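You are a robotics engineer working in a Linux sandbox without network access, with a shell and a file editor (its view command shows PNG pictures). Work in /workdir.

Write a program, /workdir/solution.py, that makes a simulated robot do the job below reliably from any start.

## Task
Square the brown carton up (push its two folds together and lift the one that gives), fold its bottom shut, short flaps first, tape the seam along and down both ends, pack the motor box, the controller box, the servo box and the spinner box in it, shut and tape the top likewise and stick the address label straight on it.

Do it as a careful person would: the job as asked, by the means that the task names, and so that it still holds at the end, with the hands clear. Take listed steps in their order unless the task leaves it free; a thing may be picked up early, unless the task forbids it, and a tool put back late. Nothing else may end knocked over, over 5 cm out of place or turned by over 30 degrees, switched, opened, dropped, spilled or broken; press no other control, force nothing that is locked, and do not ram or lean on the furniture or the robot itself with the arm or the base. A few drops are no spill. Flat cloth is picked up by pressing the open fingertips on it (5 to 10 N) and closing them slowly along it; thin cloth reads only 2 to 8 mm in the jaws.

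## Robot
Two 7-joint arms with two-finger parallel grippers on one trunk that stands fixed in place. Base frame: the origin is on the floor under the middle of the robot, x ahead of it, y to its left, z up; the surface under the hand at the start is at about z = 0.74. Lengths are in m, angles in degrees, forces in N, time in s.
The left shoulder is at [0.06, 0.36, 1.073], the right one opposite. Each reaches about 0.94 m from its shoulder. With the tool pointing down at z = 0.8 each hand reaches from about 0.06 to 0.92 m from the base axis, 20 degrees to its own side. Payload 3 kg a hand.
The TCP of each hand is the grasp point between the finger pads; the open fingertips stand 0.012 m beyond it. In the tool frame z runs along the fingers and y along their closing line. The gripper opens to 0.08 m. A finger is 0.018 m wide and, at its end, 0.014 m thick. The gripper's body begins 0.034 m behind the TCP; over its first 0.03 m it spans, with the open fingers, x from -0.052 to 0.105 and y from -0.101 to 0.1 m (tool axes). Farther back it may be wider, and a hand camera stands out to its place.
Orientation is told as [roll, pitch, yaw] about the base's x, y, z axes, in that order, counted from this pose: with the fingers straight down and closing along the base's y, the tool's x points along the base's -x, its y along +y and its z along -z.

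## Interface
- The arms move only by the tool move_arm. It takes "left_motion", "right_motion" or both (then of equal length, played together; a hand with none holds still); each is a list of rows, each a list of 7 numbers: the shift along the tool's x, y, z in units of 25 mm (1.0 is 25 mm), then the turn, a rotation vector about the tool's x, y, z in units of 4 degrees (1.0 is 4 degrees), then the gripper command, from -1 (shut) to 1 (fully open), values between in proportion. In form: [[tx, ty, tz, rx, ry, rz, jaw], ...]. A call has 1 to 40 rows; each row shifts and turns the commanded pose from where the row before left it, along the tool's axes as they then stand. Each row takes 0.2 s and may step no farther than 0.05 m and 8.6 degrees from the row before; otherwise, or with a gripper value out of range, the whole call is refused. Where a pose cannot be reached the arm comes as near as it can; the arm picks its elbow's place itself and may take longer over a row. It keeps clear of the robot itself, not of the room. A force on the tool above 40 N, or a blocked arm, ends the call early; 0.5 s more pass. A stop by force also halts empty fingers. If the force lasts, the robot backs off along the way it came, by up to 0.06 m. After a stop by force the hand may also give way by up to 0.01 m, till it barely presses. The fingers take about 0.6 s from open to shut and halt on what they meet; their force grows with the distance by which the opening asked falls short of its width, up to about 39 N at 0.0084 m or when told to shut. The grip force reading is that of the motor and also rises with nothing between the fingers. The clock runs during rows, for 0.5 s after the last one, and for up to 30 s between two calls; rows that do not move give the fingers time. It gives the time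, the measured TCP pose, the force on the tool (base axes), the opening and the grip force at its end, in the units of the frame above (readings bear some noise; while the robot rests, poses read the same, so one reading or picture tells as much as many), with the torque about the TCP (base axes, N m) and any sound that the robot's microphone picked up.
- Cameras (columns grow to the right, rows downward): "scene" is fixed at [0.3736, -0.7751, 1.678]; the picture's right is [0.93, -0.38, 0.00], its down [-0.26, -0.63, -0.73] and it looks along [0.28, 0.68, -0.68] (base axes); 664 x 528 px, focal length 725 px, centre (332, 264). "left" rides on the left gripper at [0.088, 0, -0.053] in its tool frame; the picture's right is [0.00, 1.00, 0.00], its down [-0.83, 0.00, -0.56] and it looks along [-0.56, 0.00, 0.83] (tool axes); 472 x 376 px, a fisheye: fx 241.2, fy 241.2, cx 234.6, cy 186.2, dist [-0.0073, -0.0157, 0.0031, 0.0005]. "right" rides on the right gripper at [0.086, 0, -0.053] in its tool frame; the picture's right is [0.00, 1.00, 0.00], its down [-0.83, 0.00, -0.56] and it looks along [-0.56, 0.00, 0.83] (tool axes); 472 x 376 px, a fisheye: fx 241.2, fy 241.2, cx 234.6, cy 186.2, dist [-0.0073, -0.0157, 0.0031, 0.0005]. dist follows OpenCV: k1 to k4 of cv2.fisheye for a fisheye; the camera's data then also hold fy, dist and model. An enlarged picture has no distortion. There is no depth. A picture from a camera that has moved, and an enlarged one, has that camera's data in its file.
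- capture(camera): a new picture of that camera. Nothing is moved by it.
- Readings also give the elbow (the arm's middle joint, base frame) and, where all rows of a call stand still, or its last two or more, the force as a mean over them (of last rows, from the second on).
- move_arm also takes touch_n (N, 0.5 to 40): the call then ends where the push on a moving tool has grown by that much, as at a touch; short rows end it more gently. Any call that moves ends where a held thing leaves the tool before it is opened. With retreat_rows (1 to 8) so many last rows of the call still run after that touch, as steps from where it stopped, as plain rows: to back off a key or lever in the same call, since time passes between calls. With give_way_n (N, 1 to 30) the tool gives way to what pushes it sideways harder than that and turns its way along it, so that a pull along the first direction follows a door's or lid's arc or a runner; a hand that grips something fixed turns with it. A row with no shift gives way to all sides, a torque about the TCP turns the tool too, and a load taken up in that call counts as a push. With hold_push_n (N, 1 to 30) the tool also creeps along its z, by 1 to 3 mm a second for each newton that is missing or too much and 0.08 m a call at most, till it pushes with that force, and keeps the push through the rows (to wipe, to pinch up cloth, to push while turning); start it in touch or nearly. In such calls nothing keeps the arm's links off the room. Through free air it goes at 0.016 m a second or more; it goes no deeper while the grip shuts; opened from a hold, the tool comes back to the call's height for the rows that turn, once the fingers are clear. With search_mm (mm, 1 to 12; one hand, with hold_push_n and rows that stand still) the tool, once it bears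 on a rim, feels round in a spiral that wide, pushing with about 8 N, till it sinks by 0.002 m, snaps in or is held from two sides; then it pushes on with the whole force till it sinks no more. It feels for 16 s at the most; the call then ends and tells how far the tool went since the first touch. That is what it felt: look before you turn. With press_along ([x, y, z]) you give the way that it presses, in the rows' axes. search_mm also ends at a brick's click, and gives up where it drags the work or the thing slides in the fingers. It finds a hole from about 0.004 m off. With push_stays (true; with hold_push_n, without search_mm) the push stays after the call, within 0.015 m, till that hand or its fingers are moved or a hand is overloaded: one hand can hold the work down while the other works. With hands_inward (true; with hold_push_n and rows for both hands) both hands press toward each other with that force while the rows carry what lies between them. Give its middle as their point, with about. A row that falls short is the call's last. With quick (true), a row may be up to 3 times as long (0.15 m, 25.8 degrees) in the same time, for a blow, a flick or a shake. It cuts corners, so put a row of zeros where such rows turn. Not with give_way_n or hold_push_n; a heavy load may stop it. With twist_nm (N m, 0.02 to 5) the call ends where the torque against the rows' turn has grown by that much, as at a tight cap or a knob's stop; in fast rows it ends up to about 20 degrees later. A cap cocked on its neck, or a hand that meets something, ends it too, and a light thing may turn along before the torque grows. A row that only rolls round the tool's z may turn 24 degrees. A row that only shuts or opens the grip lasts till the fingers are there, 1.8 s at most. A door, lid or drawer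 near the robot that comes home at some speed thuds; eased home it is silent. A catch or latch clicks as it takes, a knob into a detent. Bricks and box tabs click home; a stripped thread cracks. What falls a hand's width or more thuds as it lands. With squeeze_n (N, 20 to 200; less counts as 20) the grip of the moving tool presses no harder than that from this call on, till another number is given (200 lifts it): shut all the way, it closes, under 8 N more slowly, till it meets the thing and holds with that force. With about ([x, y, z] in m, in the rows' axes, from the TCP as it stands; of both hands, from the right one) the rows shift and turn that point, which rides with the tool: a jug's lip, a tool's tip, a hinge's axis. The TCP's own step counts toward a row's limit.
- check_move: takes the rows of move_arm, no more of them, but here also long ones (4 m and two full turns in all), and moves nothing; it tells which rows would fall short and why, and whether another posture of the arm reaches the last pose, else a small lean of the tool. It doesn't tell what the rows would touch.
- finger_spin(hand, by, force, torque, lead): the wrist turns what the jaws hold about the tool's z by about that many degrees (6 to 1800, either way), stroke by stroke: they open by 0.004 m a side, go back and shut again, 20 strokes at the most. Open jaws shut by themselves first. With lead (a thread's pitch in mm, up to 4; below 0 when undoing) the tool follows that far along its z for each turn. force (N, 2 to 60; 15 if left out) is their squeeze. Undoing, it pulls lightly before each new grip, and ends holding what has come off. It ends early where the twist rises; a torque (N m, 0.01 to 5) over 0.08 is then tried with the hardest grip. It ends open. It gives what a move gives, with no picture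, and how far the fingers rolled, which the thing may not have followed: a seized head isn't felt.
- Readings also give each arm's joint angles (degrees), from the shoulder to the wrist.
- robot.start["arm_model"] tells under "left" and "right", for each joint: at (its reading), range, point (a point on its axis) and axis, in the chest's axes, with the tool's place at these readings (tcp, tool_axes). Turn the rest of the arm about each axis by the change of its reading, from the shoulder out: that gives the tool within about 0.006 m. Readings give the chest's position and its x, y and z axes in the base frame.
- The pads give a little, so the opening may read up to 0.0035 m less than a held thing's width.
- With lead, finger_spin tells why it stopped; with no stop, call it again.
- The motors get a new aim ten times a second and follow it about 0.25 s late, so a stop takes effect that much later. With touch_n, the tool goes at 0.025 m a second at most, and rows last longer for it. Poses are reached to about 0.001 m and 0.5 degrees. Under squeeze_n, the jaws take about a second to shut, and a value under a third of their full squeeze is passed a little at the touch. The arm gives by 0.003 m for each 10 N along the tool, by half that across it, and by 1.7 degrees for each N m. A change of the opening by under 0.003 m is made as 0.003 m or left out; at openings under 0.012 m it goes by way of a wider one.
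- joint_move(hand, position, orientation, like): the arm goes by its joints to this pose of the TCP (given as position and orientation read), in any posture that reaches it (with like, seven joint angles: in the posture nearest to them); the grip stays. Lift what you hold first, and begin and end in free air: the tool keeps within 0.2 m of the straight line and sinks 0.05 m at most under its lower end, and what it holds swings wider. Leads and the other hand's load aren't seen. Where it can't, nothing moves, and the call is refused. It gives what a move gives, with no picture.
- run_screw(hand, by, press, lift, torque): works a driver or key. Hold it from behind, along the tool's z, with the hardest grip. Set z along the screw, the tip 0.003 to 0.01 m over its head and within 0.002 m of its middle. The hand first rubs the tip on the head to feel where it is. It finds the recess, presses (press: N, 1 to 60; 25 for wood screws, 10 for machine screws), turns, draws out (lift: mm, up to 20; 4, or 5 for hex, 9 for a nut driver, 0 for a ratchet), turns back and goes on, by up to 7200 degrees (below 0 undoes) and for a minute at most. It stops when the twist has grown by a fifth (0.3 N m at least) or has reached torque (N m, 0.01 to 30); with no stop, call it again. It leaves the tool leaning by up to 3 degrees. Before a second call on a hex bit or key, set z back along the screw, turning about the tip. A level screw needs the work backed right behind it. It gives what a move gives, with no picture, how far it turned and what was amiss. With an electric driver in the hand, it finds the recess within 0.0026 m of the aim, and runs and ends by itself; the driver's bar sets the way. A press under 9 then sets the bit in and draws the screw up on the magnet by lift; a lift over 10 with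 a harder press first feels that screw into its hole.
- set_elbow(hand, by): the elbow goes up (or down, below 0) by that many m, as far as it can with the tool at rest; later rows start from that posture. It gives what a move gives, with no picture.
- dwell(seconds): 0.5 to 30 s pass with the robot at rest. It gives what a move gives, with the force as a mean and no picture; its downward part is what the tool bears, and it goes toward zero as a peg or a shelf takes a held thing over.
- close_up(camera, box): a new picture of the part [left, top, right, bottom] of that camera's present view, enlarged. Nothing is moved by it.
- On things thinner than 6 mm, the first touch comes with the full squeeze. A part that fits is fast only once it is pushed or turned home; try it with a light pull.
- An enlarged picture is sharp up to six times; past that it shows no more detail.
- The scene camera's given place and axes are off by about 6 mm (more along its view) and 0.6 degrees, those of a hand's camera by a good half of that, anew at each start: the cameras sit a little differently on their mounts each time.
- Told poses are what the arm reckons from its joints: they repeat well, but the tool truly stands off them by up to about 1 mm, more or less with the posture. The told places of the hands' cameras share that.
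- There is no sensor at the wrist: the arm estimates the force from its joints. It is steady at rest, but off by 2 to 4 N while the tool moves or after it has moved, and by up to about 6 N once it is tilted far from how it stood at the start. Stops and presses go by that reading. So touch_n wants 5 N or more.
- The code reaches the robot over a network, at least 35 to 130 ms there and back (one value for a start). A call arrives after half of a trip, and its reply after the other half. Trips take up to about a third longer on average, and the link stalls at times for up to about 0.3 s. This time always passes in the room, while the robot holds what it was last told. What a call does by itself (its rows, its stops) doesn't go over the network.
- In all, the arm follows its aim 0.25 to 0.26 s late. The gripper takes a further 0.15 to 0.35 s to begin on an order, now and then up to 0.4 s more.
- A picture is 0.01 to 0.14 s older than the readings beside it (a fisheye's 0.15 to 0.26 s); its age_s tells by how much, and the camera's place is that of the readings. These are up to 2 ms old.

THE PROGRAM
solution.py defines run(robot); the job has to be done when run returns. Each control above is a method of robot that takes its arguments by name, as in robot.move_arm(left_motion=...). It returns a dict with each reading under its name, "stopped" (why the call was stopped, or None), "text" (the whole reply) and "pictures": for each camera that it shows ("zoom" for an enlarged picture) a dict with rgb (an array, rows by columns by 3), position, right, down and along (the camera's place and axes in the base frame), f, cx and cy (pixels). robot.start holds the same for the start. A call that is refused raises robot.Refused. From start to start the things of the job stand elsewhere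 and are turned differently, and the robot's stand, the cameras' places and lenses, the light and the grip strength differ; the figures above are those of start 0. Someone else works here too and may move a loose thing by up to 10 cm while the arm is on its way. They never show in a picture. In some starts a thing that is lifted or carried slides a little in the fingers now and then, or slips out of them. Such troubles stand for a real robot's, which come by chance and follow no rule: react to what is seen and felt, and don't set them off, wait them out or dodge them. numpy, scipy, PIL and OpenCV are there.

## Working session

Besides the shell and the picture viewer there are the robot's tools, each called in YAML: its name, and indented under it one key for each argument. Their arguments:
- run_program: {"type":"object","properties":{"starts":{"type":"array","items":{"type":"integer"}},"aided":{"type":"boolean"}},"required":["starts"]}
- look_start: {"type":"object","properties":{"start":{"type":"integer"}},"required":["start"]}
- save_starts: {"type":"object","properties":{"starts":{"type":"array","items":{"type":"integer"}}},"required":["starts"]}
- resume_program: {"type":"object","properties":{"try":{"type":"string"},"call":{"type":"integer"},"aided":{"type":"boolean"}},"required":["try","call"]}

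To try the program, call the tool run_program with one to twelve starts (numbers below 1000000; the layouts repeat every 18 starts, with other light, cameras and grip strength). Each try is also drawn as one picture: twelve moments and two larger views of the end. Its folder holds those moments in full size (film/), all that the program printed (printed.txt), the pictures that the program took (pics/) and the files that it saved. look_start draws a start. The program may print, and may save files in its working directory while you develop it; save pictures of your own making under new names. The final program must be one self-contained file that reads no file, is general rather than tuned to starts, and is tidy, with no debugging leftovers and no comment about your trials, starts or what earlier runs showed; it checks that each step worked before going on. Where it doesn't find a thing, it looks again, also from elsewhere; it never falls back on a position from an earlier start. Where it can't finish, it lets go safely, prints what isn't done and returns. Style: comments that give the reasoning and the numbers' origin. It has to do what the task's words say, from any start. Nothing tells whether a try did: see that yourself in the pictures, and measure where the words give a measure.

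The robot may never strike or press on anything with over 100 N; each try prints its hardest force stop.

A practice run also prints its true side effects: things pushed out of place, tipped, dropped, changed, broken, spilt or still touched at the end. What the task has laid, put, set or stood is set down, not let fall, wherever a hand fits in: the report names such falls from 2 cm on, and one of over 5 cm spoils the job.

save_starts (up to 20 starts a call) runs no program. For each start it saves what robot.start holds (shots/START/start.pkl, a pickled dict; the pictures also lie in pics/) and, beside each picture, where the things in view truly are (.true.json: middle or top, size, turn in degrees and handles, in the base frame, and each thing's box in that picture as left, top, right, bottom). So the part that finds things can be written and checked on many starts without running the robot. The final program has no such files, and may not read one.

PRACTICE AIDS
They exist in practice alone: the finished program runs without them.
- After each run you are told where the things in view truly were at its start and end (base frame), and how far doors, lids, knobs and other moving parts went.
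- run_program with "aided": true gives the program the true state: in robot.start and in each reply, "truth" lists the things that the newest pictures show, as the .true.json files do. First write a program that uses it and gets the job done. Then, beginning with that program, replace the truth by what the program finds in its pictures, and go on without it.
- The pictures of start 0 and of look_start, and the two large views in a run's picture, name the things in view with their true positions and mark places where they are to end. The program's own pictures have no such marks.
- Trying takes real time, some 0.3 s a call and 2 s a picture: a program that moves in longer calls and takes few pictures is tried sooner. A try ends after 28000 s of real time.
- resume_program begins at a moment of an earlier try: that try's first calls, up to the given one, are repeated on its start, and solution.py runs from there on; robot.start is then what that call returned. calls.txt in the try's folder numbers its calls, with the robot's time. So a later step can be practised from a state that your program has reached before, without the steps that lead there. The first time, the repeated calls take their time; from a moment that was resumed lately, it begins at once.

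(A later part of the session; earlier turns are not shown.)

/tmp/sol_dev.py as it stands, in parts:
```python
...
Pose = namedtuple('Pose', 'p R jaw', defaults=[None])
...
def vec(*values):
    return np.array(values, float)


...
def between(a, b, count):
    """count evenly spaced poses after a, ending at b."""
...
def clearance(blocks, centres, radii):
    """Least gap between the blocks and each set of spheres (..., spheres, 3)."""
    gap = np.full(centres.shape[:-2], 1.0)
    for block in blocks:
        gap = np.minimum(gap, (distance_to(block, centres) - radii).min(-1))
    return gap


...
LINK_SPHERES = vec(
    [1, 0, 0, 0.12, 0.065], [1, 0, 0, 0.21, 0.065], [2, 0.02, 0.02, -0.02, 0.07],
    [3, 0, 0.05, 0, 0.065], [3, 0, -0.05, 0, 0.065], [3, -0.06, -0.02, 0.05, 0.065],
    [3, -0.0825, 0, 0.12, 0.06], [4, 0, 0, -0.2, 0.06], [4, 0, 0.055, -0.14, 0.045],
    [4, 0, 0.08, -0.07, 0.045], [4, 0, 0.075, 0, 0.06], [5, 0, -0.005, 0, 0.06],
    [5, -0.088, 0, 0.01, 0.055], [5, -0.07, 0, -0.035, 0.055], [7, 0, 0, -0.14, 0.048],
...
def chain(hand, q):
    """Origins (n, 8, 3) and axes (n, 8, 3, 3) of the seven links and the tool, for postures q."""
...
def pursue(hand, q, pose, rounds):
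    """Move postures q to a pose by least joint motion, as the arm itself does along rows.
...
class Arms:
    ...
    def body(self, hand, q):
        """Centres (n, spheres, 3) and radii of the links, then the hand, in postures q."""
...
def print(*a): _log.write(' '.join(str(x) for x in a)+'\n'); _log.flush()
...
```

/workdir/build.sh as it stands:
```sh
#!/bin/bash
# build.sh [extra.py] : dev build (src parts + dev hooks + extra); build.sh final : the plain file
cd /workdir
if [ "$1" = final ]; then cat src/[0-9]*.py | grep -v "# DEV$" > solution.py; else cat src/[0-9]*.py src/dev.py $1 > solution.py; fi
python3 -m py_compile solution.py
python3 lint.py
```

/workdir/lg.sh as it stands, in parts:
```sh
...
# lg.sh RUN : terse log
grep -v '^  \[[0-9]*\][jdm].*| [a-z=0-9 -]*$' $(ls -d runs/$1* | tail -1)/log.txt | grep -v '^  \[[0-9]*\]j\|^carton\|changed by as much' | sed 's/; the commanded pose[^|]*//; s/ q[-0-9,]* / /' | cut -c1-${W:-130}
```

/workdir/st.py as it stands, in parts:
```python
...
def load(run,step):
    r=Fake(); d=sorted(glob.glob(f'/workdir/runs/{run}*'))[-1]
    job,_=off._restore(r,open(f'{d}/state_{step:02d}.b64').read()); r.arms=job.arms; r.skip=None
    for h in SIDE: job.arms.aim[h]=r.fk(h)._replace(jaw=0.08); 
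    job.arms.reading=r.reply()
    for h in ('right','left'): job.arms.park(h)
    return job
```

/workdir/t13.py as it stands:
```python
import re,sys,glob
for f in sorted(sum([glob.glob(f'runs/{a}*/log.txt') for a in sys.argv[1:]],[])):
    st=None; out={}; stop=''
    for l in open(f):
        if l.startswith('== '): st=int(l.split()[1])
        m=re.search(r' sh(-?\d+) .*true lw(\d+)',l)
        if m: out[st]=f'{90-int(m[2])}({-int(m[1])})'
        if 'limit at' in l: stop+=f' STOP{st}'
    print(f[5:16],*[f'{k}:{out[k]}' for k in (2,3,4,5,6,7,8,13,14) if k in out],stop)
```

View /workdir/v/a.png

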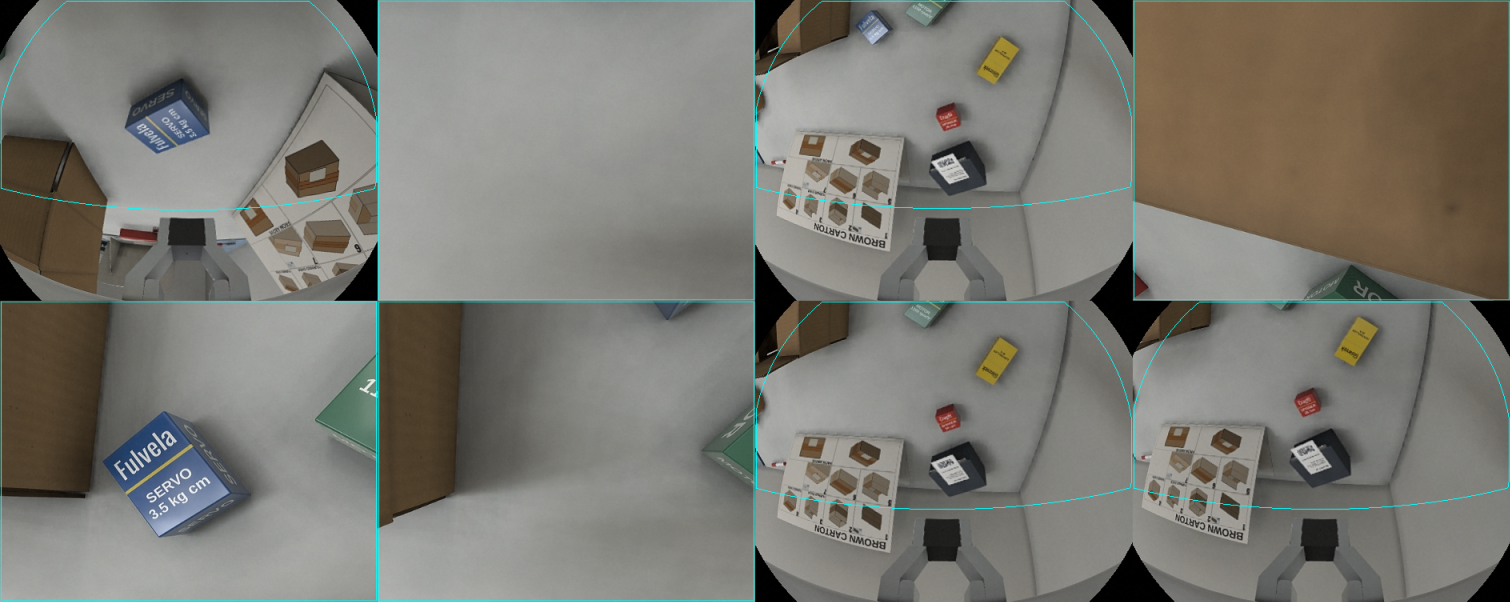

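```bash
cd /workdir && cat > t16.py <<'EOF'
exec(open('off.py').read())
for q in ([-65,20,79,162,-5,10,-72],[-71,19,85,162,0,11,-77],[-15,42,35,101,-5,38,-75]):
    q=np.array([q],float)
    o,a=chain('left',q)
    print(q, 'tcp',o[0,7],'z',a[0,7][:,2],'x',a[0,7][:,0]); print(' elbow',o[0,3],'wrist',o[0,5],o[0,6])
    sp=LINK_SPHERES[:,1:]*vec(1,-1,1,1); l=LINK_SPHERES[:,0].astype(int)
    c=o[0,l]+np.einsum('sij,sj->si',a[0,l],sp[:,:3])
    print(np.c_[l,c,sp[:,3]].round(3)[5:])
EOF
python3 t16.py; grep -n "^ *\[23[5-7]\]" runs/105_start55/log.txt | cut -c1-300; sed -n 236,239p runs/105_start55/calls.txt | cut -c1-300
```

```text
[[-65.  20.  79. 162.  -5.  10. -72.]] tcp [0.4095 0.1891 0.8452] z [-0.0049 -0.3283 -0.9446] x [-0.0095  0.9445 -0.3282]
 elbow [0.1853 0.4371 1.3646] wrist [0.3265 0.2821 1.0325] [0.41   0.2219 0.9397]
[[3.    0.255 0.428 1.326 0.065]
 [3.    0.284 0.381 1.274 0.06 ]
 [4.    0.294 0.357 1.215 0.06 ]
 [4.    0.288 0.285 1.178 0.045]
 [4.    0.291 0.236 1.122 0.045]
 [4.    0.304 0.215 1.056 0.06 ]
 [5.    0.328 0.287 1.031 0.06 ]
 [5.    0.41  0.254 1.031 0.055]
 [5.    0.393 0.274 1.072 0.055]
 [7.    0.41  0.235 0.977 0.048]
 [7.    0.365 0.273 0.952 0.038]]
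[[-71.  19.  85. 162.   0.  11. -77.]] tcp [0.4168 0.1961 0.8553] z [ 0.0129 -0.3356 -0.9419] x [-0.0007  0.942  -0.3356]
 elbow [0.1734 0.4369 1.3694] wrist [0.3284 0.2838 1.0426] [0.4155 0.2297 0.9495]
[[3.    0.245 0.429 1.333 0.065]
 [3.    0.276 0.381 1.282 0.06 ]
 [4.    0.289 0.358 1.224 0.06 ]
 [4.    0.288 0.285 1.188 0.045]
 [4.    0.297 0.236 1.132 0.045]
 [4.    0.312 0.215 1.067 0.06 ]
 [5.    0.329 0.288 1.041 0.06 ]
 [5.    0.414 0.262 1.041 0.055]
 [5.    0.396 0.281 1.082 0.055]
 [7.    0.415 0.243 0.987 0.048]
 [7.    0.37  0.281 0.96  0.038]]
[[-15.  42.  35. 101.  -5.  38. -75.]] tcp [0.7056 0.135  0.8673] z [ 0.0079 -0.3422 -0.9396] x [ 0.008   0.9396 -0.3422]
 elbow [0.325  0.382  1.2626] wrist [0.6192 0.2277 1.0531] [0.7048 0.1692 0.9612]
[[3.    0.405 0.385 1.258 0.065]
 [3.    0.461 0.339 1.233 0.06 ]
 [4.    0.499 0.312 1.189 0.06 ]
 [4.    0.521 0.237 1.166 0.045]
 [4.    0.556 0.185 1.127 0.045]
 [4.    0.599 0.16  1.078 0.06 ]
 [5.    0.621 0.232 1.051 0.06 ]
 [5.    0.704 0.202 1.052 0.055]
 [5.    0.686 0.222 1.093 0.055]
 [7.    0.705 0.183 0.999 0.048]
 [7.    0.66  0.221 0.972 0.038]]
232:  [235]m L 525,133,784 F0,-1,1 w0  |  servo(534,125,755,y126,t0)
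233:  [236]m L 413,168,784 F0,-1,1 w0  | 
234:[237]m L 412,186,847 F-0,-1,0 w0 q-65,20,79,162,-5,10,-72 STOP stopped in row 3 (left hand): the arm was blocked; the commanded pose is now the measured one the left forearm leant on something, up to 71 N | 
236 371.5 s move_arm
237 372.8 s move_arm
238 374.4 s dwell
239 375.2 s move_arm
```

```bash
cd /workdir && grep -l "leant on" runs/*/log.txt | head -30; grep -h "leant on" runs/09*/log.txt runs/10*/log.txt | cut -c1-250 | head -20
```

```text
runs/008_start15/log.txt
runs/013_start15/log.txt
runs/032_start15/log.txt
runs/038_start15/log.txt
runs/039_start15/log.txt
runs/048_start15/log.txt
runs/049_start15/log.txt
runs/064_start1/log.txt
runs/081_start13/log.txt
runs/084_start17/log.txt
runs/105_start55/log.txt
[237]m L 412,186,847 F-0,-1,0 w0 q-65,20,79,162,-5,10,-72 STOP stopped in row 3 (left hand): the arm was blocked; the commanded pose is now the measured one the left forearm leant on something, up to 71 N | 
[238]d  the left forearm leant on something, up to 6 N | 
[239]m L 412,186,848 F-0,-1,0 w0 q-65,20,79,162,-5,10,-72 STOP stopped in row 2 (left hand): the arm was blocked (forearm on something outside); the commanded pose is now the measured one the left forearm leant on something, up to 23 N | 
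[240]j L 421,213,900 F1,-2,0 w0 q-24,-13,51,159,14,28,-55  the left forearm leant on something, up to 5 N | 
[296]m L 413,192,855 F-1,-2,1 w0 q-71,19,85,162,-0,11,-77 STOP stopped in row 3 (left hand): the arm was blocked; the commanded pose is now the measured one the left forearm leant on something, up to 78 N | 
[297]d  the left forearm leant on something, up to 16 N | 
[298]m L 412,192,856 F0,-0,1 w0 q-72,19,86,162,-0,12,-76 STOP stopped in row 2 (left hand): the arm was blocked (forearm on something outside); the commanded pose is now the measured one the left forearm leant on something, up to 32 N | 
[299]j L 416,218,895 F-0,-1,-0 w0 q-26,-13,52,160,15,28,-56  the left forearm leant on something, up to 7 N | 
```

```bash
cd /workdir && cat > t16.py <<'EOF'
exec(open('off.py').read())
import base64,zlib
K=pickle.load(open('runs/105_start55/known0.pkl','rb'))
print(type(K), list(K)[:10] if isinstance(K,dict) else '')
EOF
python3 t16.py; cat src/dev.py | head -92; cat st.py | head -40
```

```text
<class 'dict'> ['brown carton', 'motor box', 'brown carton inside', 'controller box', 'servo box', 'spinner box', 'address label', 'brown carton left wall', 'brown carton left top flap', 'brown carton left bottom flap']

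# ---------------- development hooks (not part of the final file) ----------------
import pickle, base64, time as _time, traceback
np.set_printoptions(precision=4,suppress=True,linewidth=200)
_log=open('log.txt','w')
def print(*a): _log.write(' '.join(str(x) for x in a)+'\n'); _log.flush()
class DEV: n=0; truth={}; known={}; verbose=False; old={}; shots=[]; tag=''; base=0
def _angtxt():
    d={''.join(w[0] for w in n[13:].replace('back','kack').split()[:2]):round(t['now']) for n,t in sorted(DEV.truth.items()) if 'now' in t}
    d.update({'C':f"{','.join(str(round(x*1000)) for x in t['centre'])},y{t['yaw']:.0f},t{t['tilt']}" for n,t in DEV.truth.items() if n=='brown carton'})
    old=DEV.old; DEV.old={**old,**d}
    return ' '.join(f'{k}={v}' for k,v in d.items() if old.get(k,0)!=v and k not in('kw','rw'))
DEV.was={}; DEV.inhand={}
def _moves(s):
    out=''
    for n,t in DEV.truth.items():
        if not('box' in n or n in('red tape gun','address label','label feeder')) or 'centre' not in t: continue
        c=vec(*t['centre']); k=n.split()[-1 if 'box' not in n else 0]
        h=next((h for h in SIDE if s.aim[h].jaw==0 and s.width(h)>0.01 and np.linalg.norm(s.pose(h).p-c)<(0.09 if k=='gun' else 0.05)),None)
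        if h:
            P=s.pose(h); r=(c-P.p)@P.R*1000
            if k not in DEV.inhand or np.linalg.norm(r-DEV.inhand[k])>1.8: out+=f" {k}@{h[0]}({r[0]:.0f},{r[1]:.0f},{r[2]:.0f})"; DEV.inhand[k]=r
            DEV.was[k]=None; continue
        DEV.inhand.pop(k,None); w=DEV.was.get(k,(c,t.get('yaw',0)))
        if w is None or np.linalg.norm(w[0]-c)>0.0025 or abs(wrap(w[1]-t.get('yaw',0)))>3:
            near=min(np.linalg.norm(s.pose(h).p-c) for h in SIDE)
            out+=f" {'JUMP ' if w is not None and near>0.09 and np.linalg.norm(w[0]-c)>0.012 else ''}{k}({c[0]*1000:.0f},{c[1]*1000:.0f},{c[2]*1000:.0f},y{t.get('yaw',0):.0f},t{t.get('tilt')})"; DEV.was[k]=(c,t.get('yaw',0))
        else: DEV.was[k]=w
    return out
_call=Arms.call
def _logged(s,control,**a):
    DEV.n+=1
    try: r=_call(s,control,**a)
    except Exception as e:
        print(f'[{DEV.n}] {control} REFUSED',str(e)[:300]); raise
    if 'truth' in r: DEV.truth={t['name']:t for t in r['truth']}; DEV.known.update(DEV.truth)
    if control in('capture','close_up'):
        for d in r['pictures'].values():
            h=a['camera']; d=dict(d); d['rgb']=cv2.imencode('.png',d['rgb'])[1]
            with open('shots.pkl','ab') as f: pickle.dump(dict(n=DEV.n,tag=DEV.tag,hand=h,data=d,pose=tuple(s.pose(h)) if h in SIDE else None,truth=dict(DEV.truth)),f)
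        return r
    f=lambda v,d=0:','.join(f'{x:.{d}f}' for x in v)
    hs=[h for h in SIDE if h+'_motion' in a or a.get('hand')==h]
    extra=[l[:200] for l in r['text'].split('\n') if not l.startswith(('time_s','left_','right_','chest','left joints allow','right joints allow','hardest press','stops so far','stopped in'))]
    t=f"[{DEV.n}]{control[0]}"+''.join(f" {h[0].upper()} {f(s.pose(h).p*1000)} F{f(s.force(h))} w{s.width(h)*1000:.0f}"+(f" q{f(s.joints(h))}" if control=='joint_move' or r['stopped'] else '') for h in hs)
    mv=_moves(s)
    print(('' if extra or r['stopped'] or 'JUMP' in mv else '  ')+t,('STOP '+r['stopped'][:200]) if r['stopped'] else '',*extra,'|',_angtxt()+mv)
    return r
Arms.call=_logged
def dev_start(robot):
    DEV.truth={t['name']:t for t in robot.start.get('truth',[])}; DEV.known.update(DEV.truth)
TRUE={'flat':'brown carton','gun':'red tape gun','label':'address label'}
def true_place(n):
    t=DEV.known.get(TRUE.get(n,n))
    if not t: return None
    y=t['yaw']+(90 if n=='label' else 0); c=vec(*t['centre'])+turn(Z,y)@{'flat':vec(0.075,0,0),'gun':vec(0.035,0.007,0)}.get(n,vec(0,0,0))
    return vec(c[0],c[1],y)
_spot=Eyes.spot
def _spot2(s,n,pics,*a):
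    m,x=_spot(s,n,pics,*a); t=true_place(n)
    print(f'spot {n} {m:.2f}','' if x is None else x.round(3),'' if x is None or t is None else f"err {(x[0]-t[0])*1000:.1f},{(x[1]-t[1])*1000:.1f},{wrap(x[2]-t[2],90 if 'box' in n else 360):.1f}")
    return m,x
Eyes.spot=_spot2

def _true_carton():
    k=DEV.known; g=lambda n:k.get('brown carton '+n,{}).get('now',np.nan)
    f,b=k.get('brown carton'),k.get('brown carton back wall')
    if not f or not b: return None
    return (vec(*f['centre'])+vec(*b['centre']))/2,f['yaw'],g('left wall'),[round(g(f'{w} {e} flap')) for e in('bottom','top') for w in('right','left','back','front') if not np.isnan(g(f'{w} {e} flap'))]
_measure=Eyes.measure
def _measure2(s,*a,**k):
    m,c=_measure(s,*a,**k); t=_true_carton()
    print(f'carton {m:.2f}',c.place.round(3),f'sh{c.shear:.0f}',np.round(c.short),np.round(c.long),'' if t is None else f"err {(c.place[0]-t[0][0])*1000:.1f},{(c.place[1]-t[0][1])*1000:.1f},{wrap(c.place[2]-t[1],180):.1f} true lw{t[2]:.0f} {t[3]}")
    return m,c
Eyes.measure=_measure2
_unm=Eyes.unmoved
def _unm2(s,*a):
    r=_unm(s,*a)
    if not r: print('MOVED?',a[0],a[2])
    return r
Eyes.unmoved=_unm2
_lab=Eyes.label_on
def _lab2(s,c,e):
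    r=_lab(s,c,e); t=DEV.known.get('address label'); print('label_on',r,t and (t['centre'],t['yaw'],t.get('tilt')))
    return r
Eyes.label_on=_lab2
_unt=Eyes.untaped
def _unt2(s,c):
    r=_unt(s,c); print('untaped',r); return r
Eyes.untaped=_unt2
# st.py: load(run, step) -> Job restored offline on a fake robot
import re
src=open('/workdir/dry.py').read()
exec(src[:src.index('def dry(')])
class _D: pass
off.DEV=_D(); exec(open('/workdir/devrun.py').read(),off.__dict__); import base64 as _b; off.base64=_b
def load(run,step):
    r=Fake(); d=sorted(glob.glob(f'/workdir/runs/{run}*'))[-1]
    job,_=off._restore(r,open(f'{d}/state_{step:02d}.b64').read()); r.arms=job.arms; r.skip=None
    for h in SIDE: job.arms.aim[h]=r.fk(h)._replace(jaw=0.08); 
    job.arms.reading=r.reply()
    for h in ('right','left'): job.arms.park(h)
    return job
```

```bash
cd /workdir && cat > t16.py <<'EOF'
exec(open('st.py').read())
job=load('105_start55',4)
A=job.arms; o=off
print({k:(b.centre.round(3),b.half.round(3)) for k,b in A.room.items() if 'wall' in k or 'column' in k})
for q in ([-65,20,79,162,-5,10,-72],[-71,19,85,162,0,11,-77]):
    c,r=A.body('left',np.array([q],float))
    for k,b in A.room.items():
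        g=[o.clearance([b],c[0,i:i+1],r[i:i+1]) for i in range(2,16)]
        if min(g)<0.05: print(k,np.argmin(g)+2,round(min(g),3))
# predicted path
q0=np.array([[-15,42,35,101,-5,38,-75.]])
og,ax=o.chain('left',q0); P=o.Pose(og[0,7],ax[0,7],0)
q=q0
way=[P,P._replace(p=o.vec(.702,.104,.785)),P._replace(p=o.vec(.525,.133,.784)),P._replace(p=o.vec(.413,.168,.784)),P._replace(p=o.vec(.412,.186,.847))]
for a,b in zip(way,way[1:]):
    for p in o.between(a,b,10): q,m=o.pursue('left',q,p,3)
    print(q.round(0))
EOF
python3 t16.py
```

```text
{'left column': (array([0.06, 0.36, 0.92]), array([0.075, 0.075, 0.18 ])), 'right column': (array([ 0.06, -0.36,  0.92]), array([0.075, 0.075, 0.18 ])), 'left wall': (array([0.65 , 0.648, 1.49 ]), array([1.  , 0.1 , 0.75])), 'far wall': (array([1.114, 0.   , 1.49 ]), array([0.1 , 1.  , 0.75]))}
left wall 4 0.0
left wall 4 0.0
[[ -9.  52.  31.  97.  -8.  31. -73.]]
[[-19.  34.  38. 137.  -5.  10. -72.]]
[[-30.  27.  46. 158.  -5.  -2. -74.]]
[[-65.  20.  79. 162.  -4.   9. -73.]]
```

```bash
cd /workdir && grep -H "left the tool\|slipped\|has slid" runs/0[89]*/log.txt runs/10*/log.txt | grep -v "Trouble: stopped\|^.*Trouble:  " | sed 's/; the commanded pose is now the measured one//; s/ q[-0-9,]*//; s/runs\///; s/\/log.txt//; s/STOP stopped//; s/the held thing left the tool/LEFT/' | cut -c1-170; ls -d runs/09* runs/10* | wc -l; grep -h gun_slide runs/105*/log.txt | sort | uniq -c
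```

```text
084_start17:Trouble: the spinner box has slipped out of the fingers.
085_start17:Trouble: the motor box has slipped out of the fingers.
086_start17:Trouble: the motor box has slipped out of the fingers.
086_start17:Trouble: the controller box has slipped out of the fingers.
087_start17:Trouble: the motor box has slipped out of the fingers.
087_start17:Trouble: the controller box has slipped out of the fingers.
088_start17:Trouble: the controller box has slipped out of the fingers.
088_start17:Trouble: the servo box has slipped out of the fingers.
088_start17:Trouble: the spinner box has slipped out of the fingers.
090_start18:[430]m L 726,346,821 F-0,0,-1 w0  in row 4 (left hand): LEFT | 
090_start24:[230]m R 735,-401,986 F1,-2,-0 w0  in row 11 (right hand): LEFT heard: thud |  JUMP gun(772,-451,776,y14,t10)
094_start17:Trouble: the motor box has slipped out of the fingers.
094_start17:[475]m L 538,245,949 F1,0,1 w16  in row 3 (left hand): LEFT heard: thud |  motor(609,301,759,y141,t180)
094_start17:Trouble: the servo box has slipped out of the fingers.
096_start43:[523]m R 893,-411,952 F0,-1,0 w0  in row 10 (right hand): LEFT |  JUMP gun(900,-445,769,y23,t0)
096_start43:[733]j L 685,228,954 F1,2,-1 w42  (left hand): LEFT stopped (left hand): the held thing left the tool; the commanded pose is now the measured one |  motor(644
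096_start45:[241]m R 676,-354,890 F-2,1,-2 w0  in row 7 (right hand): LEFT |  JUMP gun(694,-346,769,y26,t0)
096_start45:[459]m L 686,431,851 F-0,-0,-1 w43  in row 5 (left hand): LEFT |  JUMP servo(691,441,755,y-109,t0)
096_start46:[333]j R 586,-285,930 F0,0,-0 w0  (right hand): LEFT heard: thud stopped (right hand): the held thing left the tool; the commanded pose is now the measured on
096_start46:[538]m L 778,275,924 F-1,2,1 w15  in row 8 (left hand): LEFT |  JUMP spinner(734,289,760,y74,t0)
096_start51:[257]m R 620,-448,898 F0,-0,-0 w0  in row 7 (right hand): LEFT |  JUMP gun(648,-463,769,y33,t0)
096_start51:[693]j L 643,83,968 F1,1,-0 w0  (left hand): LEFT stopped (left hand): the held thing left the tool; the commanded pose is now the measured one |  JUMP label(
103_start43:Trouble: the gun has slid in the fingers.
103_start43:[306]m R 680,-418,871 F-0,-2,3 w0  in row 7 (right hand): LEFT |  gun(748,-455,769,y32,t0)
103_start43:Trouble: the gun has slid in the fingers.
103_start43:[387]m R 718,-414,947 F-0,-0,2 w0  in row 10 (right hand): LEFT |  JUMP gun(709,-436,769,y23,t0)
103_start43:Trouble: the gun has slid in the fingers.
105_start54:[326]m R 784,-3,1126 F1,-0,1 w0  in row 6 (right hand): LEFT heard: thud | kb=86 fb=86 C=603,-73,864,y-3,t90
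105_start63:[233]m R 675,-351,844 F1,2,-1 w0  in row 4 (right hand): LEFT |  gun(701,-322,769,y26,t0)
105_start63:[255]j L 507,150,1124 F0,-1,-1 w70  (right hand): LEFT heard: thud stopped (right hand): the held thing left the tool; the commanded pose is now the measured 
105_start63:[414]m L 846,441,918 F0,-2,-3 w38  in row 8 (left hand): LEFT |  JUMP motor(843,441,759,y77,t0)
52
      2 gun_slide 0.01 0 0.83
      3 gun_slide 0.01 0 0.85
      2 gun_slide 0.01 0 0.86
      1 gun_slide 0.01 0 0.87
      3 gun_slide 0.01 0 0.88
      1 gun_slide 0.01 0 0.89
      1 gun_slide 0.01 0 0.9
      1 gun_slide 0.015 0 0.64
      1 gun_slide 0.015 0 0.75
      1 gun_slide 0.015 0 0.82
      3 gun_slide 0.015 0 0.83
      3 gun_slide 0.015 0 0.84
      1 gun_slide 0.015 0 0.86
      4 gun_slide 0.02 0 0.81
      1 gun_slide 0.02 0 0.82
      4 gun_slide 0.02 0 0.85
```

```bash
cd /workdir && cat src/5_strokes.py | sed -n 120,290p; python3 t13.py 105 | cut -c1-200
```

```text
    The folded short flaps leave it 3 degrees of play, and leading it takes that up; the top's
    short flaps would then catch on the long walls. 5.5 mm of each hand undo so much."""
    shear = np.clip(carton.shear / 1.5, -1, 1) if carton.rim == RIM_ON_FLAPS else 0
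    along = -SIDE[hand] * 0.0055 * shear * X
    return at(carton.place, [side_pose(hand, (carton.rim + up) * Z + along * (up < 0.005 < inward),
                                       HALF_WIDE - inward, 30, 0.07) for inward, up in way])


def spread_stroke(hand, carton, way):
    """The fingers' lower edge draws a long flap outward."""
    R = side_pose(hand, 0 * Z, 0, 45, OPEN).R
    return at(carton.place, [Pose(vec(0, SIDE[hand] * (HALF_WIDE - BOARD / 2 - inward), carton.rim + up)
                                  - R @ vec(-HALF_FINGER, 0, TIP), R, OPEN) for inward, up in way])


def hold_both_flaps(carton, height):
    """The left hand with a finger on each long flap, leaning away from the far end.

    The fingers close in as the flaps go down, where a lighter push keeps them shut."""
    return at(carton.place, [fingertips(vec(-0.07, 0, top_of(carton) + 0.004 + height),
                                        turn(Y, -25) @ DOWN, OPEN if height > 0.02 else 0.045)])[0]


def hold_left_flap(carton, height):
    """The left hand on its own side's flap, clear of the gun's way along the seam."""
    return at(carton.place, [side_pose('left', (top_of(carton) + 0.007 + height) * Z,
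                                       0.05 + max(height - 0.02, 0), 37, OPEN)])[0]


# The gun's roller as (x, up from the top), and the handle's angle: 90 is upright, 0 points to -x.
# The tape sticks where the roller presses it with 4 N or more.
# Sideways the upright gun is soft in the jaws: 14 mm into the far wall make 5 to 6 N.
FAR_WALL = OUTER_LONG + ROLLER - 0.014
GUN_READY = [(0.15, 0.1, 88), (FAR_WALL + 0.034, 0.03, 88), (FAR_WALL + 0.034, -0.046, 88)]
# The roller has to be wholly above the top before it moves in, or it catches the flaps' ends.
# It rises 15 mm more than that, in case the gun has slid in the fingers.
GUN_FAR_EDGE = [(OUTER_LONG, 0.003, 88), (OUTER_LONG + 0.001, 0.013, 88), (OUTER_LONG + 0.001, 0.03, 88),
                (OUTER_LONG - 0.007, 0.03, 100), (OUTER_LONG - 0.007, 0.027, 100)]
GUN_TOP = [(x, ROLLER - 0.006, 100) for x in (OUTER_LONG - 0.007, OUTER_LONG - 0.05, 0.005 - OUTER_LONG)]
# At over 20 degrees the gun's frame would catch on the near wall.
NEAR_WALL = -OUTER_LONG - ROLLER
GUN_NEAR_EDGE = [(0.005 - OUTER_LONG, 0.019, 100), (NEAR_WALL, 0.018, 12), (NEAR_WALL - 0.013, 0.006, 12),
                 (NEAR_WALL - 0.013, -0.013, 12), (NEAR_WALL - 0.01, -0.013, 12)]
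# The blade cuts only tape that spans freely, so the gun goes on down off the wall and then tilts.
GUN_CUT = [(NEAR_WALL - 0.005, up, angle) for up, angle in
           ((-0.043, 25), (-0.075, 35), (-0.075, 42), (-0.075, 46), (-0.075, 50), (-0.075, 53),
            (-0.075, 56))]
GUN_AWAY = [(NEAR_WALL - 0.075, 0.07, 52)]
# Spheres that cover the gun: handle, roll and nose.
GUN_SPHERES = vec(*[[x, y, 0.769, radius] for x, y, radius in (
    (-0.17, -0.025, 0.02), (-0.135, -0.025, 0.02), (0.022, 0.022, 0.036), (-0.022, 0.022, 0.036),
    (0.022, -0.022, 0.036), (-0.022, -0.022, 0.036), (0.065, -0.033, 0.035), (0.098, -0.052, 0.03))])


def gun_load(slid=0.0, droop=0.0):
    return np.column_stack([in_gun_hand(GUN_SPHERES[:, :3], slid, droop), GUN_SPHERES[:, 3]])


def slid_gun_stroke(slid, droop):
    """Lay down a gun that has slid out and may droop: the hand sinks in an arc about its nose."""
    length = GUN_ROLLER[0] - GUN_GRIP.p[0] + slid
    return [shifted(GUN_GRIP, vec(length * (1 - cos(angle)) - slid, 0, length * sin(angle)))
            for angle in np.linspace(droop, 0, 7)]


def far_end_way(grip):
    """Up the far wall. In a weak grip (N) the gun keeps yielding, so the hand keeps pushing on."""
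    deeper = np.interp(grip, (20, 30), (0.014, 0))
    return [(FAR_WALL, -0.046, 88), (FAR_WALL - deeper, -0.008, 88)]


def gun_stroke(carton, way, slid=0.0):
    """The right hand's poses for a way of the roller; the gun turns about the roller.

    slid is how far the gun has slid out of the fingers along its handle."""
    points = [way[0]]
    for a, b in zip(way, way[1:]):
        points += [*np.linspace(a, b, int(abs(b[2] - a[2]) / 4) + 2)[1:]]
    poses = []
    for x, up, angle in points:
        gun = frame(-Y, vec(cos(angle), 0, -sin(angle)))
        poses.append(Pose(vec(x, 0, top_of(carton) + up) + gun @ (GUN_GRIP.p - slid * X - GUN_ROLLER),
                          gun @ GUN_GRIP.R, 0.0))
    return at(carton.place, poses)


def lay_down_stroke():
    """Pinch the top of a standing gun's roll, and tip it over its lower edge well past balance."""
    edge = vec(0.119, 0.029, TABLE)
    return [Pose(edge + turn(X, -angle) @ vec(0, -0.029, 0.1), turn(X, -angle) @ DOWN, OPEN)
            for angle in range(0, 51, 10)]


def flip_strokes(way_round):
    """Lift a flipped gun by its handle's end till it hangs; lay it down on its other side.

    Held lightly, it swings in the jaws to within some 12 degrees of plumb. The hand's lean puts
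    that rest on the right side, and the handle then comes down in an arc about the nose."""
    grip = Pose(vec(-0.043, 0, 0.767), turn(Z, way_round) @ DOWN, 0.0)
    length, half, nose = 0.29, 0.027, GUN_ROLLER[0] + ROLLER
    arc = [Pose(vec(nose - length * sin(angle) + half * cos(angle), GUN_GRIP.p[1],
                    TABLE + 0.002 + length * cos(angle) + half * sin(angle)),
                turn(Y, -30) @ turn(Z, 180) @ grip.R, 0.0) for angle in (5, 14, 22, *range(30, 91, 10))]
    return [grip, raised(grip, 0.21), raised(grip, 0.29)], [raised(arc[0], 0.025), *arc[1:]]


# The gripper's body is 0.2 m long in a carton of 0.22 m, and the short flaps need 75 mm at each
# end, so the boxes go in two stacks across the middle. For each: its y there, the box that it
# goes on, whether the jaws span its length, how far from its middle toward the hand's camera
# (that is, -y) it is held, and how far below its top.
# The servo box passes the controller box with 7 mm to spare if both touch their walls, so they
# are aimed 1 mm into them. It is held high, since the hand's back comes down on that stack.
Slot = namedtuple('Slot', 'y below lengthwise offset depth')
SLOTS = {'motor box': Slot(0.031, None, False, 0.029, 0.006),
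         'controller box': Slot(0.029, 'motor box', False, 0.028, 0.006),
         'servo box': Slot(-0.0525, None, True, -0.014, 0.0),
         'spinner box': Slot(-0.051, 'servo box', False, -0.005, 0.006)}
CARTON_FLOOR = TABLE + BOARD


def box_pose(slot, foot, height, jaw):
    """The hand on a box that stands at the origin, with the jaws along x.

    It leans by 15 degrees, which keeps its camera above the carton's rim."""
    return Pose(vec(0, -slot.offset, foot + height - slot.depth),
                frame(vec(0, -sin(15), -cos(15)), -Y), jaw)


def label_pose(x, y, z, pitch, side, jaw):
    """Fingertips at a place, one above the other, pointing along +x and down by pitch."""
    return fingertips(vec(x, y, z), frame(vec(cos(pitch), 0, -sin(pitch)), side * Y), jaw)


def peel_stroke(side):
    """Come round the label's free edge; pinch it, bent up in line with the jaws; peel it up.

    The jaws' plane passes 4 mm above the feeder's hard lip, so the pinch lifts the label off it."""
    x, z = -0.029, LABEL_Z + 0.0135
    return ([label_pose(x + dx, 0, z + dz, 35, side, 0.03)
             for dx, dz in ((-0.05, 0.13), (-0.04, -0.005), (-0.02, -0.009), (0, -0.008))],
            [label_pose(x + dx, 0, z + dz, 35, side, 0)
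             for dx, dz in ((0, 0), (-0.005, 0.01), (-0.02, 0.035), (-0.06, 0.1))])


LABEL_ASIDE = 0.04   # the leaflet shows the label on one long flap, lengthwise and centred


def stick_stroke(carton, side, slid=(0, 0, 0)):
    """Swing the label down about its far end; free the fingers from it and leave.

    The hand makes up for how the label has slid in it."""
    def about_end(angle, radius=0.072):
        return label_pose(LABEL_LENGTH / 2 - radius * cos(angle), LABEL_ASIDE,
                          top_of(carton) + radius * sin(angle), 50, side, 0)
    # It first waits above the seam, where the other hand's camera sees card all round it.
    down = [*[shifted(about_end(57), vec(0, y, z))
              for y, z in ((-LABEL_ASIDE, 0.09), (-LABEL_ASIDE, 0.02), (0, 0.02), (0, 0.005))],
            *map(about_end, (57, 48, 40, 30, 20, 12, 9))]
    # The upper finger lifts off while the lower one, on the glue, stays and then slides back.
    opened = shifted(down[-1], 0.007 * vec(sin(50), 0, cos(50)), 0.014)
    free = [opened, shifted(opened, vec(-0.02, 0, 0.002)), shifted(opened, vec(-0.05, 0, 0.04))]

    def made_up(pose):
        axes = label_axes(pose, side)
        back = axes.R @ turn(Z, -slid[2]) @ axes.R.T
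        # Slid inward by more than 3 mm, it must not bring the fingers down on the carton.
        shift = axes.R @ vec(max(slid[0], -0.003), slid[1], 0)
        return Pose(axes.p + back @ (pose.p - axes.p - shift), back @ pose.R, pose.jaw)
    return [at(carton.place, map(made_up, part)) for part in (down, free)]


105_start54 2:0(0) 3:1(-1) 4:3(-2) 5:1(-1) 6:1(-1)  STOP4 STOP4
105_start55 2:0(0) 3:1(-1) 4:1(-1) 
105_start56 2:1(-1) 3:1(-1) 4:3(-2) 5:1(-1) 6:1(-1) 7:1(1) 8:1(2) 13:1(2) 14:1(2) 
105_start57 2:1(-1) 3:0(0) 4:3(-2) 5:1(-1) 6:1(-1) 7:1(1) 8:1(1) 13:1(1) 14:1(1) 
105_start58 2:1(-1) 3:2(-2) 4:3(-3) 5:1(-1) 6:1(-2) 7:1(1) 8:1(1) 13:1(1) 14:1(0) 
105_start59 2:1(-1) 3:1(-1) 4:3(-3) 5:0(-1) 6:0(-1) 7:0(1) 8:0(0) 13:0(0) 14:0(0) 
105_start60 2:0(0) 3:1(0) 4:3(-3) 5:1(-1) 6:1(-1) 7:1(1) 8:1(0) 13:1(0) 14:1(1) 
105_start61 2:0(0) 3:0(-1) 4:3(-2) 5:1(-1) 6:1(-1) 7:1(1) 8:1(2) 13:1(2) 14:1(1) 
105_start62 2:1(-1) 3:0(-1) 4:3(-2) 5:1(-1) 6:2(-2) 7:2(2) 8:2(2) 13:2(2) 14:2(2) 
105_start63 2:0(0) 3:0(0) 4:3(-2) 5:1(0) 6:1(-1) 7:1(1) 8:1(2) 13:1(2) 14:1(2) 
```

```bash
cd /workdir && grep -c gun_slide runs/105*/log.txt | tr '\n' ' '; echo; for d in runs/105*; do echo $d $(grep "^gun_slide\|^grasp\|^slid\|^mount right" $d/log.txt | sed 's/gun_slide//; s/\[.*\]//' | tr '\n' ';'); done; grep -h "gun@" runs/105_start5[6-9]/log.txt | sed 's/.*gun@/gun@/' | head -20 | tr '\n' ' '; cat t15.py
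```

```text
runs/105_start54/log.txt:0 runs/105_start55/log.txt:0 runs/105_start56/log.txt:4 runs/105_start57/log.txt:4 runs/105_start58/log.txt:4 runs/105_start59/log.txt:4 runs/105_start60/log.txt:4 runs/105_start61/log.txt:4 runs/105_start62/log.txt:4 runs/105_start63/log.txt:4 
runs/105_start54 mount right ;grasp 20.5;
runs/105_start55 mount right ;
runs/105_start56 mount right ;grasp 34.1; 0.01 0 0.85;slid -0.0013333333333325204 ; 0.01 0 0.85;grasp 34.3; 0.01 0 0.85;slid -0.0010333333333325534 ; 0.01 0 0.83;
runs/105_start57 mount right ;grasp 41.8; 0.01 0 0.88;slid -0.00013333333333265251 ; 0.01 0 0.87;grasp 42.0; 0.01 0 0.88;slid 0.0001666666666675365 ; 0.015 0 0.86;
runs/105_start58 mount right ;grasp 42.3; 0.015 0 0.82;slid -0.0019999999999993356 ; 0.02 0 0.82;grasp 42.4; 0.015 0 0.83;slid -0.0005999999999990457 ; 0.015 0 0.83;
runs/105_start59 mount right ;grasp 38.0; 0.02 0 0.81;slid -3.333333333266353e-05 ; 0.02 0 0.81;grasp 38.2; 0.02 0 0.81;slid -0.002833333333332355 ; 0.02 0 0.81;
runs/105_start60 mount right ;grasp 38.5; 0.01 0 0.86;slid -0.003433333333332511 ; 0.01 0 0.83;grasp 39.0; 0.01 0 0.88;slid -0.003133333333332322 ; 0.01 0 0.86;
runs/105_start61 mount right ;grasp 20.7; 0.01 0 0.9;slid 0.0004000000000006221 ; 0.015 0 0.75;grasp 20.6; 0.01 0 0.89;slid 0.00010000000000065512 ; 0.015 0 0.64;
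runs/105_start62 mount right ;grasp 28.2; 0.02 0 0.85;slid -3.333333333288557e-05 ; 0.02 0 0.85;grasp 27.9; 0.02 0 0.85;slid 0.0013666666666674043 ; 0.02 0 0.85;
runs/105_start63 mount right ;grasp 0.0;grasp 36.3; 0.015 0 0.84;slid 0.001300000000000523 ; 0.015 0 0.83;grasp 35.3; 0.015 0 0.84;slid 8.881784197001252e-16 ; 0.015 0 0.84;
gun@r(-36,18,7) gun@r(-36,17,7) gun@r(-37,16,7) gun@r(-39,17,7) gun@r(-37,16,7) gun@r(-39,16,8) gun@r(-36,16,8) gun@r(-39,17,8) gun@r(-37,16,8) gun@r(-37,17,8) gun@r(-38,17,7) gun@r(-38,16,8) gun@r(-35,17,8) gun@r(-37,18,6) gun@r(-38,17,6) gun@r(-36,17,7) gun@r(-38,16,8) gun@r(-35,17,7) gun@r(-37,18,7) from off import *
import off,re
# match of each true box / gun in every picture that shows it close by, with and without the glare boost
rows=[]
for run in sorted(glob.glob('runs/064*'))+['runs/060_start15']:
    for s in run_pics(run[5:]):
        p=s.get('pic')
        for n,b in BOXES.items():
            t=s['truth'].get(n)
            if not p or not t or t.get('tilt',0)>3 or t['centre'][2]>0.761: continue
            d=np.linalg.norm(vec(*t['centre'])-p.position)
            f=cuboid(upright_block(*t['centre'][:2],t['yaw'],b.size))
            dr=p.draw(f)
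            if d>0.3 or dr.sum()<300 or (dr&~p.seen).sum()>0.05*dr.sum(): continue
            r=[]
            for G in ((),('yellow','green','blue','red')):
                off.GLOSSY=G; r.append(p.match(f,p.mask(b.colour,d)))
            rows.append((n,run[-7:],s['n'],*np.round(r,2)))
for n in BOXES:
    a=np.array([r[3:] for r in rows if r[0]==n]); print(n,len(a),np.percentile(a,[5,25,50],axis=0).T.round(2).tolist())
print([r for r in rows if abs(r[3]-r[4])>0.05 or r[4]<0.75])
```

```bash
cd /workdir && cat go.sh mid.py drop.py | head -90; ./go.sh 6 105_start54 6
```

```text
#!/bin/bash
# go.sh STOP [run-prefix step] : dev build that runs up to step STOP, optionally from the saved state before a step of a run
cd /workdir
if [ -n "$2" ]; then d=$(ls -d runs/${2}* | tail -1); f=$d/state_$(printf %02d $3).b64; R="'$(cat $f)'"
python3 -c "
import pickle,zlib,base64; print('resume', '$(basename $d)', 'call', pickle.loads(zlib.decompress(base64.b64decode(open('$f').read())))['n'])"; else R=None; fi
(echo "STOP=$1; RESUME=$R; TRIES=${TRIES:-10}"; cat devrun.py) > /tmp/extra.py; ./build.sh /tmp/extra.py
#!/usr/bin/env python3
"""mid.py RUN STEP CALL STOP 'python lines' : dev build that resumes in the middle of a step, with nothing held."""
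import sys,subprocess
run,step,call,stop=sys.argv[1:5]; code=sys.argv[5] if len(sys.argv)>5 else 'pass'
subprocess.run(['./go.sh',stop,run,step])
s=open('solution.py').read()
s=s.replace("    dev_start(robot); t0=_time.time()\n","    DEV.n=%s\n    for h in SIDE: job.arms.aim[h]=job.arms.pose(h)\n    %s\n    dev_start(robot); t0=_time.time()\n"%(call,code))
open('solution.py','w').write(s)
#!/usr/bin/env python3
"""drop.py RUN STEP STOP 'DROPS dict' : dev build in which the first grip of the named boxes ends in a test drop.
DROPS: name -> (x, y, z, tilt about the jaws' line); x None: over its own place"""
import sys,subprocess
run,step,stop,drops=sys.argv[1:5]
subprocess.run(['./go.sh',stop,run,step])
open('solution.py','a').write('''
DROPS=%s
_take=Job.take_box
def _take2(s,name):
    _take(s,name)
    if name not in DROPS: return
    x,y,z,tilt=DROPS.pop(name); a=s.arms; P=a.aim['left']
    R=P.R@turn(Y,tilt)
    goal=Pose(vec(P.p[0] if x is None else x,P.p[1] if y is None else y,z),R,0)
    goal=max([goal._replace(R=turn(Z,w)@R) for w in range(0,360,45)],key=lambda g:min(a.choose('left',[raised(g,0.1),g])[0],a.gap(a.swept('left',[g,raised(g,0.1)]),['table'])*50)); a.begin('left',[raised(goal,0.1),goal],['carton']); a.go('left',goal,step=0.02)
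    print('TEST DROP',name); a.jaws('left',OPEN); a.wait(1); a.nudge('left',0.08*Z); a.jaws('left',0); a.wait(1)
    s.check_hold('left')
Job.take_box=_take2
'''%drops)
resume 105_start54 call 301
```

resume_program:
  try: "105_start54"
  call: 301
  aided: true

```text
start 54: the program ran to its end; ended at 661 s after 163 calls; force stops 1, the hardest at 40 N; side effects: none; picture: runs/106_start54/film.png
truly, at the start (base frame, m): brown carton middle [0.661, -0.049, 0.742], turned 121.0 degrees; motor box middle [0.622, 0.332, 0.759], turned -71.0 degrees; brown carton inside top [0.697, -0.027, 0.818], turned 121.0 degrees; controller box middle [0.751, 0.358, 0.752], turned 114.0 degrees; servo box middle [0.784, 0.177, 0.755], turned 156.0 degrees; spinner box middle [0.814, 0.092, 0.76], turned 107.0 degrees; address label middle [0.888, 0.305, 0.815], turned -100.0 degrees; brown carton left top flap middle [0.608, -0.122, 0.748], turned to 0.0 degrees (shut 90.0, open 0.0); brown carton left wall middle [0.679, -0.079, 0.748], turned to 2.0 degrees (shut 90.0, open 0.0); brown carton front top flap middle [0.587, -0.094, 0.742], turned to 0.0 degrees (shut 90.0, open 0.0); brown carton left bottom flap middle [0.75, -0.037, 0.748], turned to 0.0 degrees (shut 90.0, open 0.0); brown carton front bottom flap middle [0.735, -0.004, 0.742], turned to 0.0 degrees (shut 90.0, open 0.0); brown carton back top flap middle [0.509, 0.034, 0.751], turned to 0.0 degrees (shut 90.0, open 0.0); brown carton back wall middle [0.583, 0.079, 0.751], turned to 178.0 degrees (shut 90.0, open 0.0); brown carton right top flap middle [0.494, 0.066, 0.744], turned to -0.0 degrees (shut 90.0, open 0.0); brown carton right wall middle [0.565, 0.109, 0.744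], turned to 2.0 degrees (shut 90.0, open 0.0)
truly, at the end (base frame, m): brown carton middle [0.602, -0.073, 0.864], turned -3.0 degrees; motor box middle [0.622, 0.332, 0.759], turned -71.0 degrees; brown carton inside top [0.606, 0.003, 0.906], turned -3.0 degrees; controller box middle [0.751, 0.358, 0.752], turned 114.0 degrees; servo box middle [0.762, 0.201, 0.755], turned 156.0 degrees; spinner box middle [0.707, 0.165, 0.76], turned 140.0 degrees; address label middle [0.888, 0.305, 0.815], turned -100.0 degrees; brown carton back bottom flap middle [0.611, 0.049, 0.935], turned to 53.6 degrees (shut 90.0, open 0.0); brown carton front bottom flap middle [0.603, -0.043, 0.935], turned to 53.5 degrees (shut 90.0, open 0.0); brown carton back wall middle [0.612, 0.08, 0.864], turned to 91.2 degrees (shut 90.0, open 0.0); brown carton left bottom flap middle [0.533, 0.006, 0.902], turned to 99.4 degrees (shut 90.0, open 0.0); brown carton left wall middle [0.495, 0.009, 0.864], turned to 88.8 degrees (shut 90.0, open 0.0); brown carton front top flap middle [0.602, -0.073, 0.778], turned to 1.2 degrees (shut 90.0, open 0.0); brown carton back top flap middle [0.612, 0.08, 0.778], turned to 0.6 degrees (shut 90.0, open 0.0); brown carton right bottom flap middle [0.681, 0.0, 0.901], turned to 100.4 degrees (shut 90.0, open 0.0)
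truly, parts that move: brown carton left top flap turns from 90 (shut) to 0 (open) degrees: 0 at the start, 0 to 0 on the way, 0 at the end; brown carton left wall turns from 90 (shut) to 0 (open) degrees: 2 at the start, 2 to 135 on the way, 88.8 at the end; brown carton front top flap turns from 90 (shut) to 0 (open) degrees: 0 at the start, 0 to 1.2 on the way, 1.2 at the end; brown carton left bottom flap turns from 90 (shut) to 0 (open) degrees: 0 at the start, 0 to 171.1 on the way, 99.4 at the end; brown carton front bottom flap turns from 90 (shut) to 0 (open) degrees: 0 at the start, 0 to 90.8 on the way, 53.5 at the end; brown carton back top flap turns from 90 (shut) to 0 (open) degrees: 0 at the start, 0 to 1 on the way, 0.6 at the end; brown carton back wall turns from 90 (shut) to 0 (open) degrees: 178 at the start, 45 to 178 on the way, 91.2 at the end; brown carton right top flap turns from 90 (shut) to 0 (open) degrees: -0 at the start, -0 to 4.3 on the way, 4.3 at the end
```

```bash
cd /workdir && head -45 runs/106_start54/log.txt | cut -c1-200
```

```text
== 6 tape the bottom (after call 301, t=447.5, real 0)
  [302]j R 631,-393,997 F2,-1,0 w70 q-3,15,0,108,-1,69,-2  | kb=54 fb=54 lb=100 lw=89 rb=100 C=604,-73,864,y-3,t90
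  [303]d  | 
spot gun 0.97 [ 0.655 -0.377 -1.561] err 0.0,1.2,-0.6
  [305]j R 607,-331,864 F1,1,1 w70 q30,24,-31,122,36,48,-28  | ft=1
  [306]j R 583,-401,866 F2,2,-1 w70 q62,31,-60,137,70,25,-53  | 
  [307]m R 582,-400,866 F2,1,-1 w50  | 
  [308]m R 582,-400,806 F2,0,-0 w50  | 
  [309]d  | 
  [311]m R 582,-400,766 F0,2,3 w50  | 
  [312]m R 582,-400,766 F1,0,2 w22  | 
  [313]m R 582,-399,986 F2,-1,-6 w22  |  gun@r(-37,17,8)
grasp 20.6
  [314]j L 522,111,1100 F-3,1,0 w70 q25,-14,3,136,7,39,-14  | 
  [315]j L 532,64,1077 F1,1,1 w70 q29,-7,4,132,-9,36,20  | 
  [316]j L 534,7,1050 F0,1,1 w70 q29,1,9,127,-26,34,55  | 
  [317]j R 791,-324,1115 F0,1,-7 w22 q51,25,-53,103,36,27,-7  | 
  [318]j R 884,-326,1382 F0,1,-7 w22 q13,26,-14,68,28,19,20  | 
  [319]j R 691,-534,1753 F0,0,-5 w22 q-24,29,24,27,16,13,51  | 
  [320]j R 788,-3,1194 F0,-1,-3 w22 q-17,49,55,69,37,52,90  | 
  [321]m L 534,8,1049 F2,1,1 w80 R 788,-4,1194 F1,0,-3 w22  | 
  [322]m L 534,8,990 F0,1,1 w80  | 
  [323]m L 535,8,942 F-1,2,6 w44  | kb=76 fb=76 lb=99
  [324]d  | 
  [325]m L 534,7,928 F-1,3,10 w44  | kb=90 fb=90
[326]m R 784,-3,1126 F1,-0,1 w0 q-19,51,56,76,40,46,82 STOP stopped in row 6 (right hand): the held thing left the tool; the commanded pose is now the measured one heard: thud | kb=87 fb=87 C=602,-73,
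Trouble: stopped in row 6 (right hand): the held thing left the tool; the commanded pose is now the measured one.
  [327]d  | 
  [328]m L 534,8,983 F-0,0,-1 w44  | kb=54 fb=54
  [329]j L 540,67,1036 F-2,-0,0 w44 q25,-2,8,134,-16,31,27  | kt=1
  [330]j L 529,116,1081 F-0,-1,0 w44 q26,-12,1,137,1,36,-9  | 
  [331]j L 506,149,1124 F-0,2,-3 w44 q24,-22,-2,141,20,40,-46  | rt=4
  [332]d  | 
  [334]j R 671,20,1126 F2,-0,1 w0 q-16,26,48,97,38,46,36  | 
  [335]j R 586,-42,1118 F2,2,0 w0 q-13,1,39,118,38,46,-11  | 
  [336]j R 506,-143,1124 F3,0,-0 w0 q-6,-24,27,139,36,45,-56  | 
  [337]d  | 
carton 0.89 [ 0.608  0.004 -3.128] sh1 [98. 98.] [53. 53.] err 0.6,0.8,-0.1 true lw89 [100, 99, 54, 54, 4, 0, 1, 1]
  [339]j R 602,-108,1133 F0,0,0 w0 q-0,-3,20,120,33,47,-7  | 
  [340]j R 699,-91,1082 F0,-0,0 w0 q8,17,11,101,29,48,43  | 
  [341]j R 774,-75,984 F1,0,0 w0 q17,38,2,81,25,50,92  |  gun(853,94,769,y-125,t0)
  [342]d  | 
spot gun 0.87 [  0.842   0.064 234.557] err 3.3,2.3,-0.4
Trouble: the right arm has no posture for its next stroke.
  [344]d  | 
```

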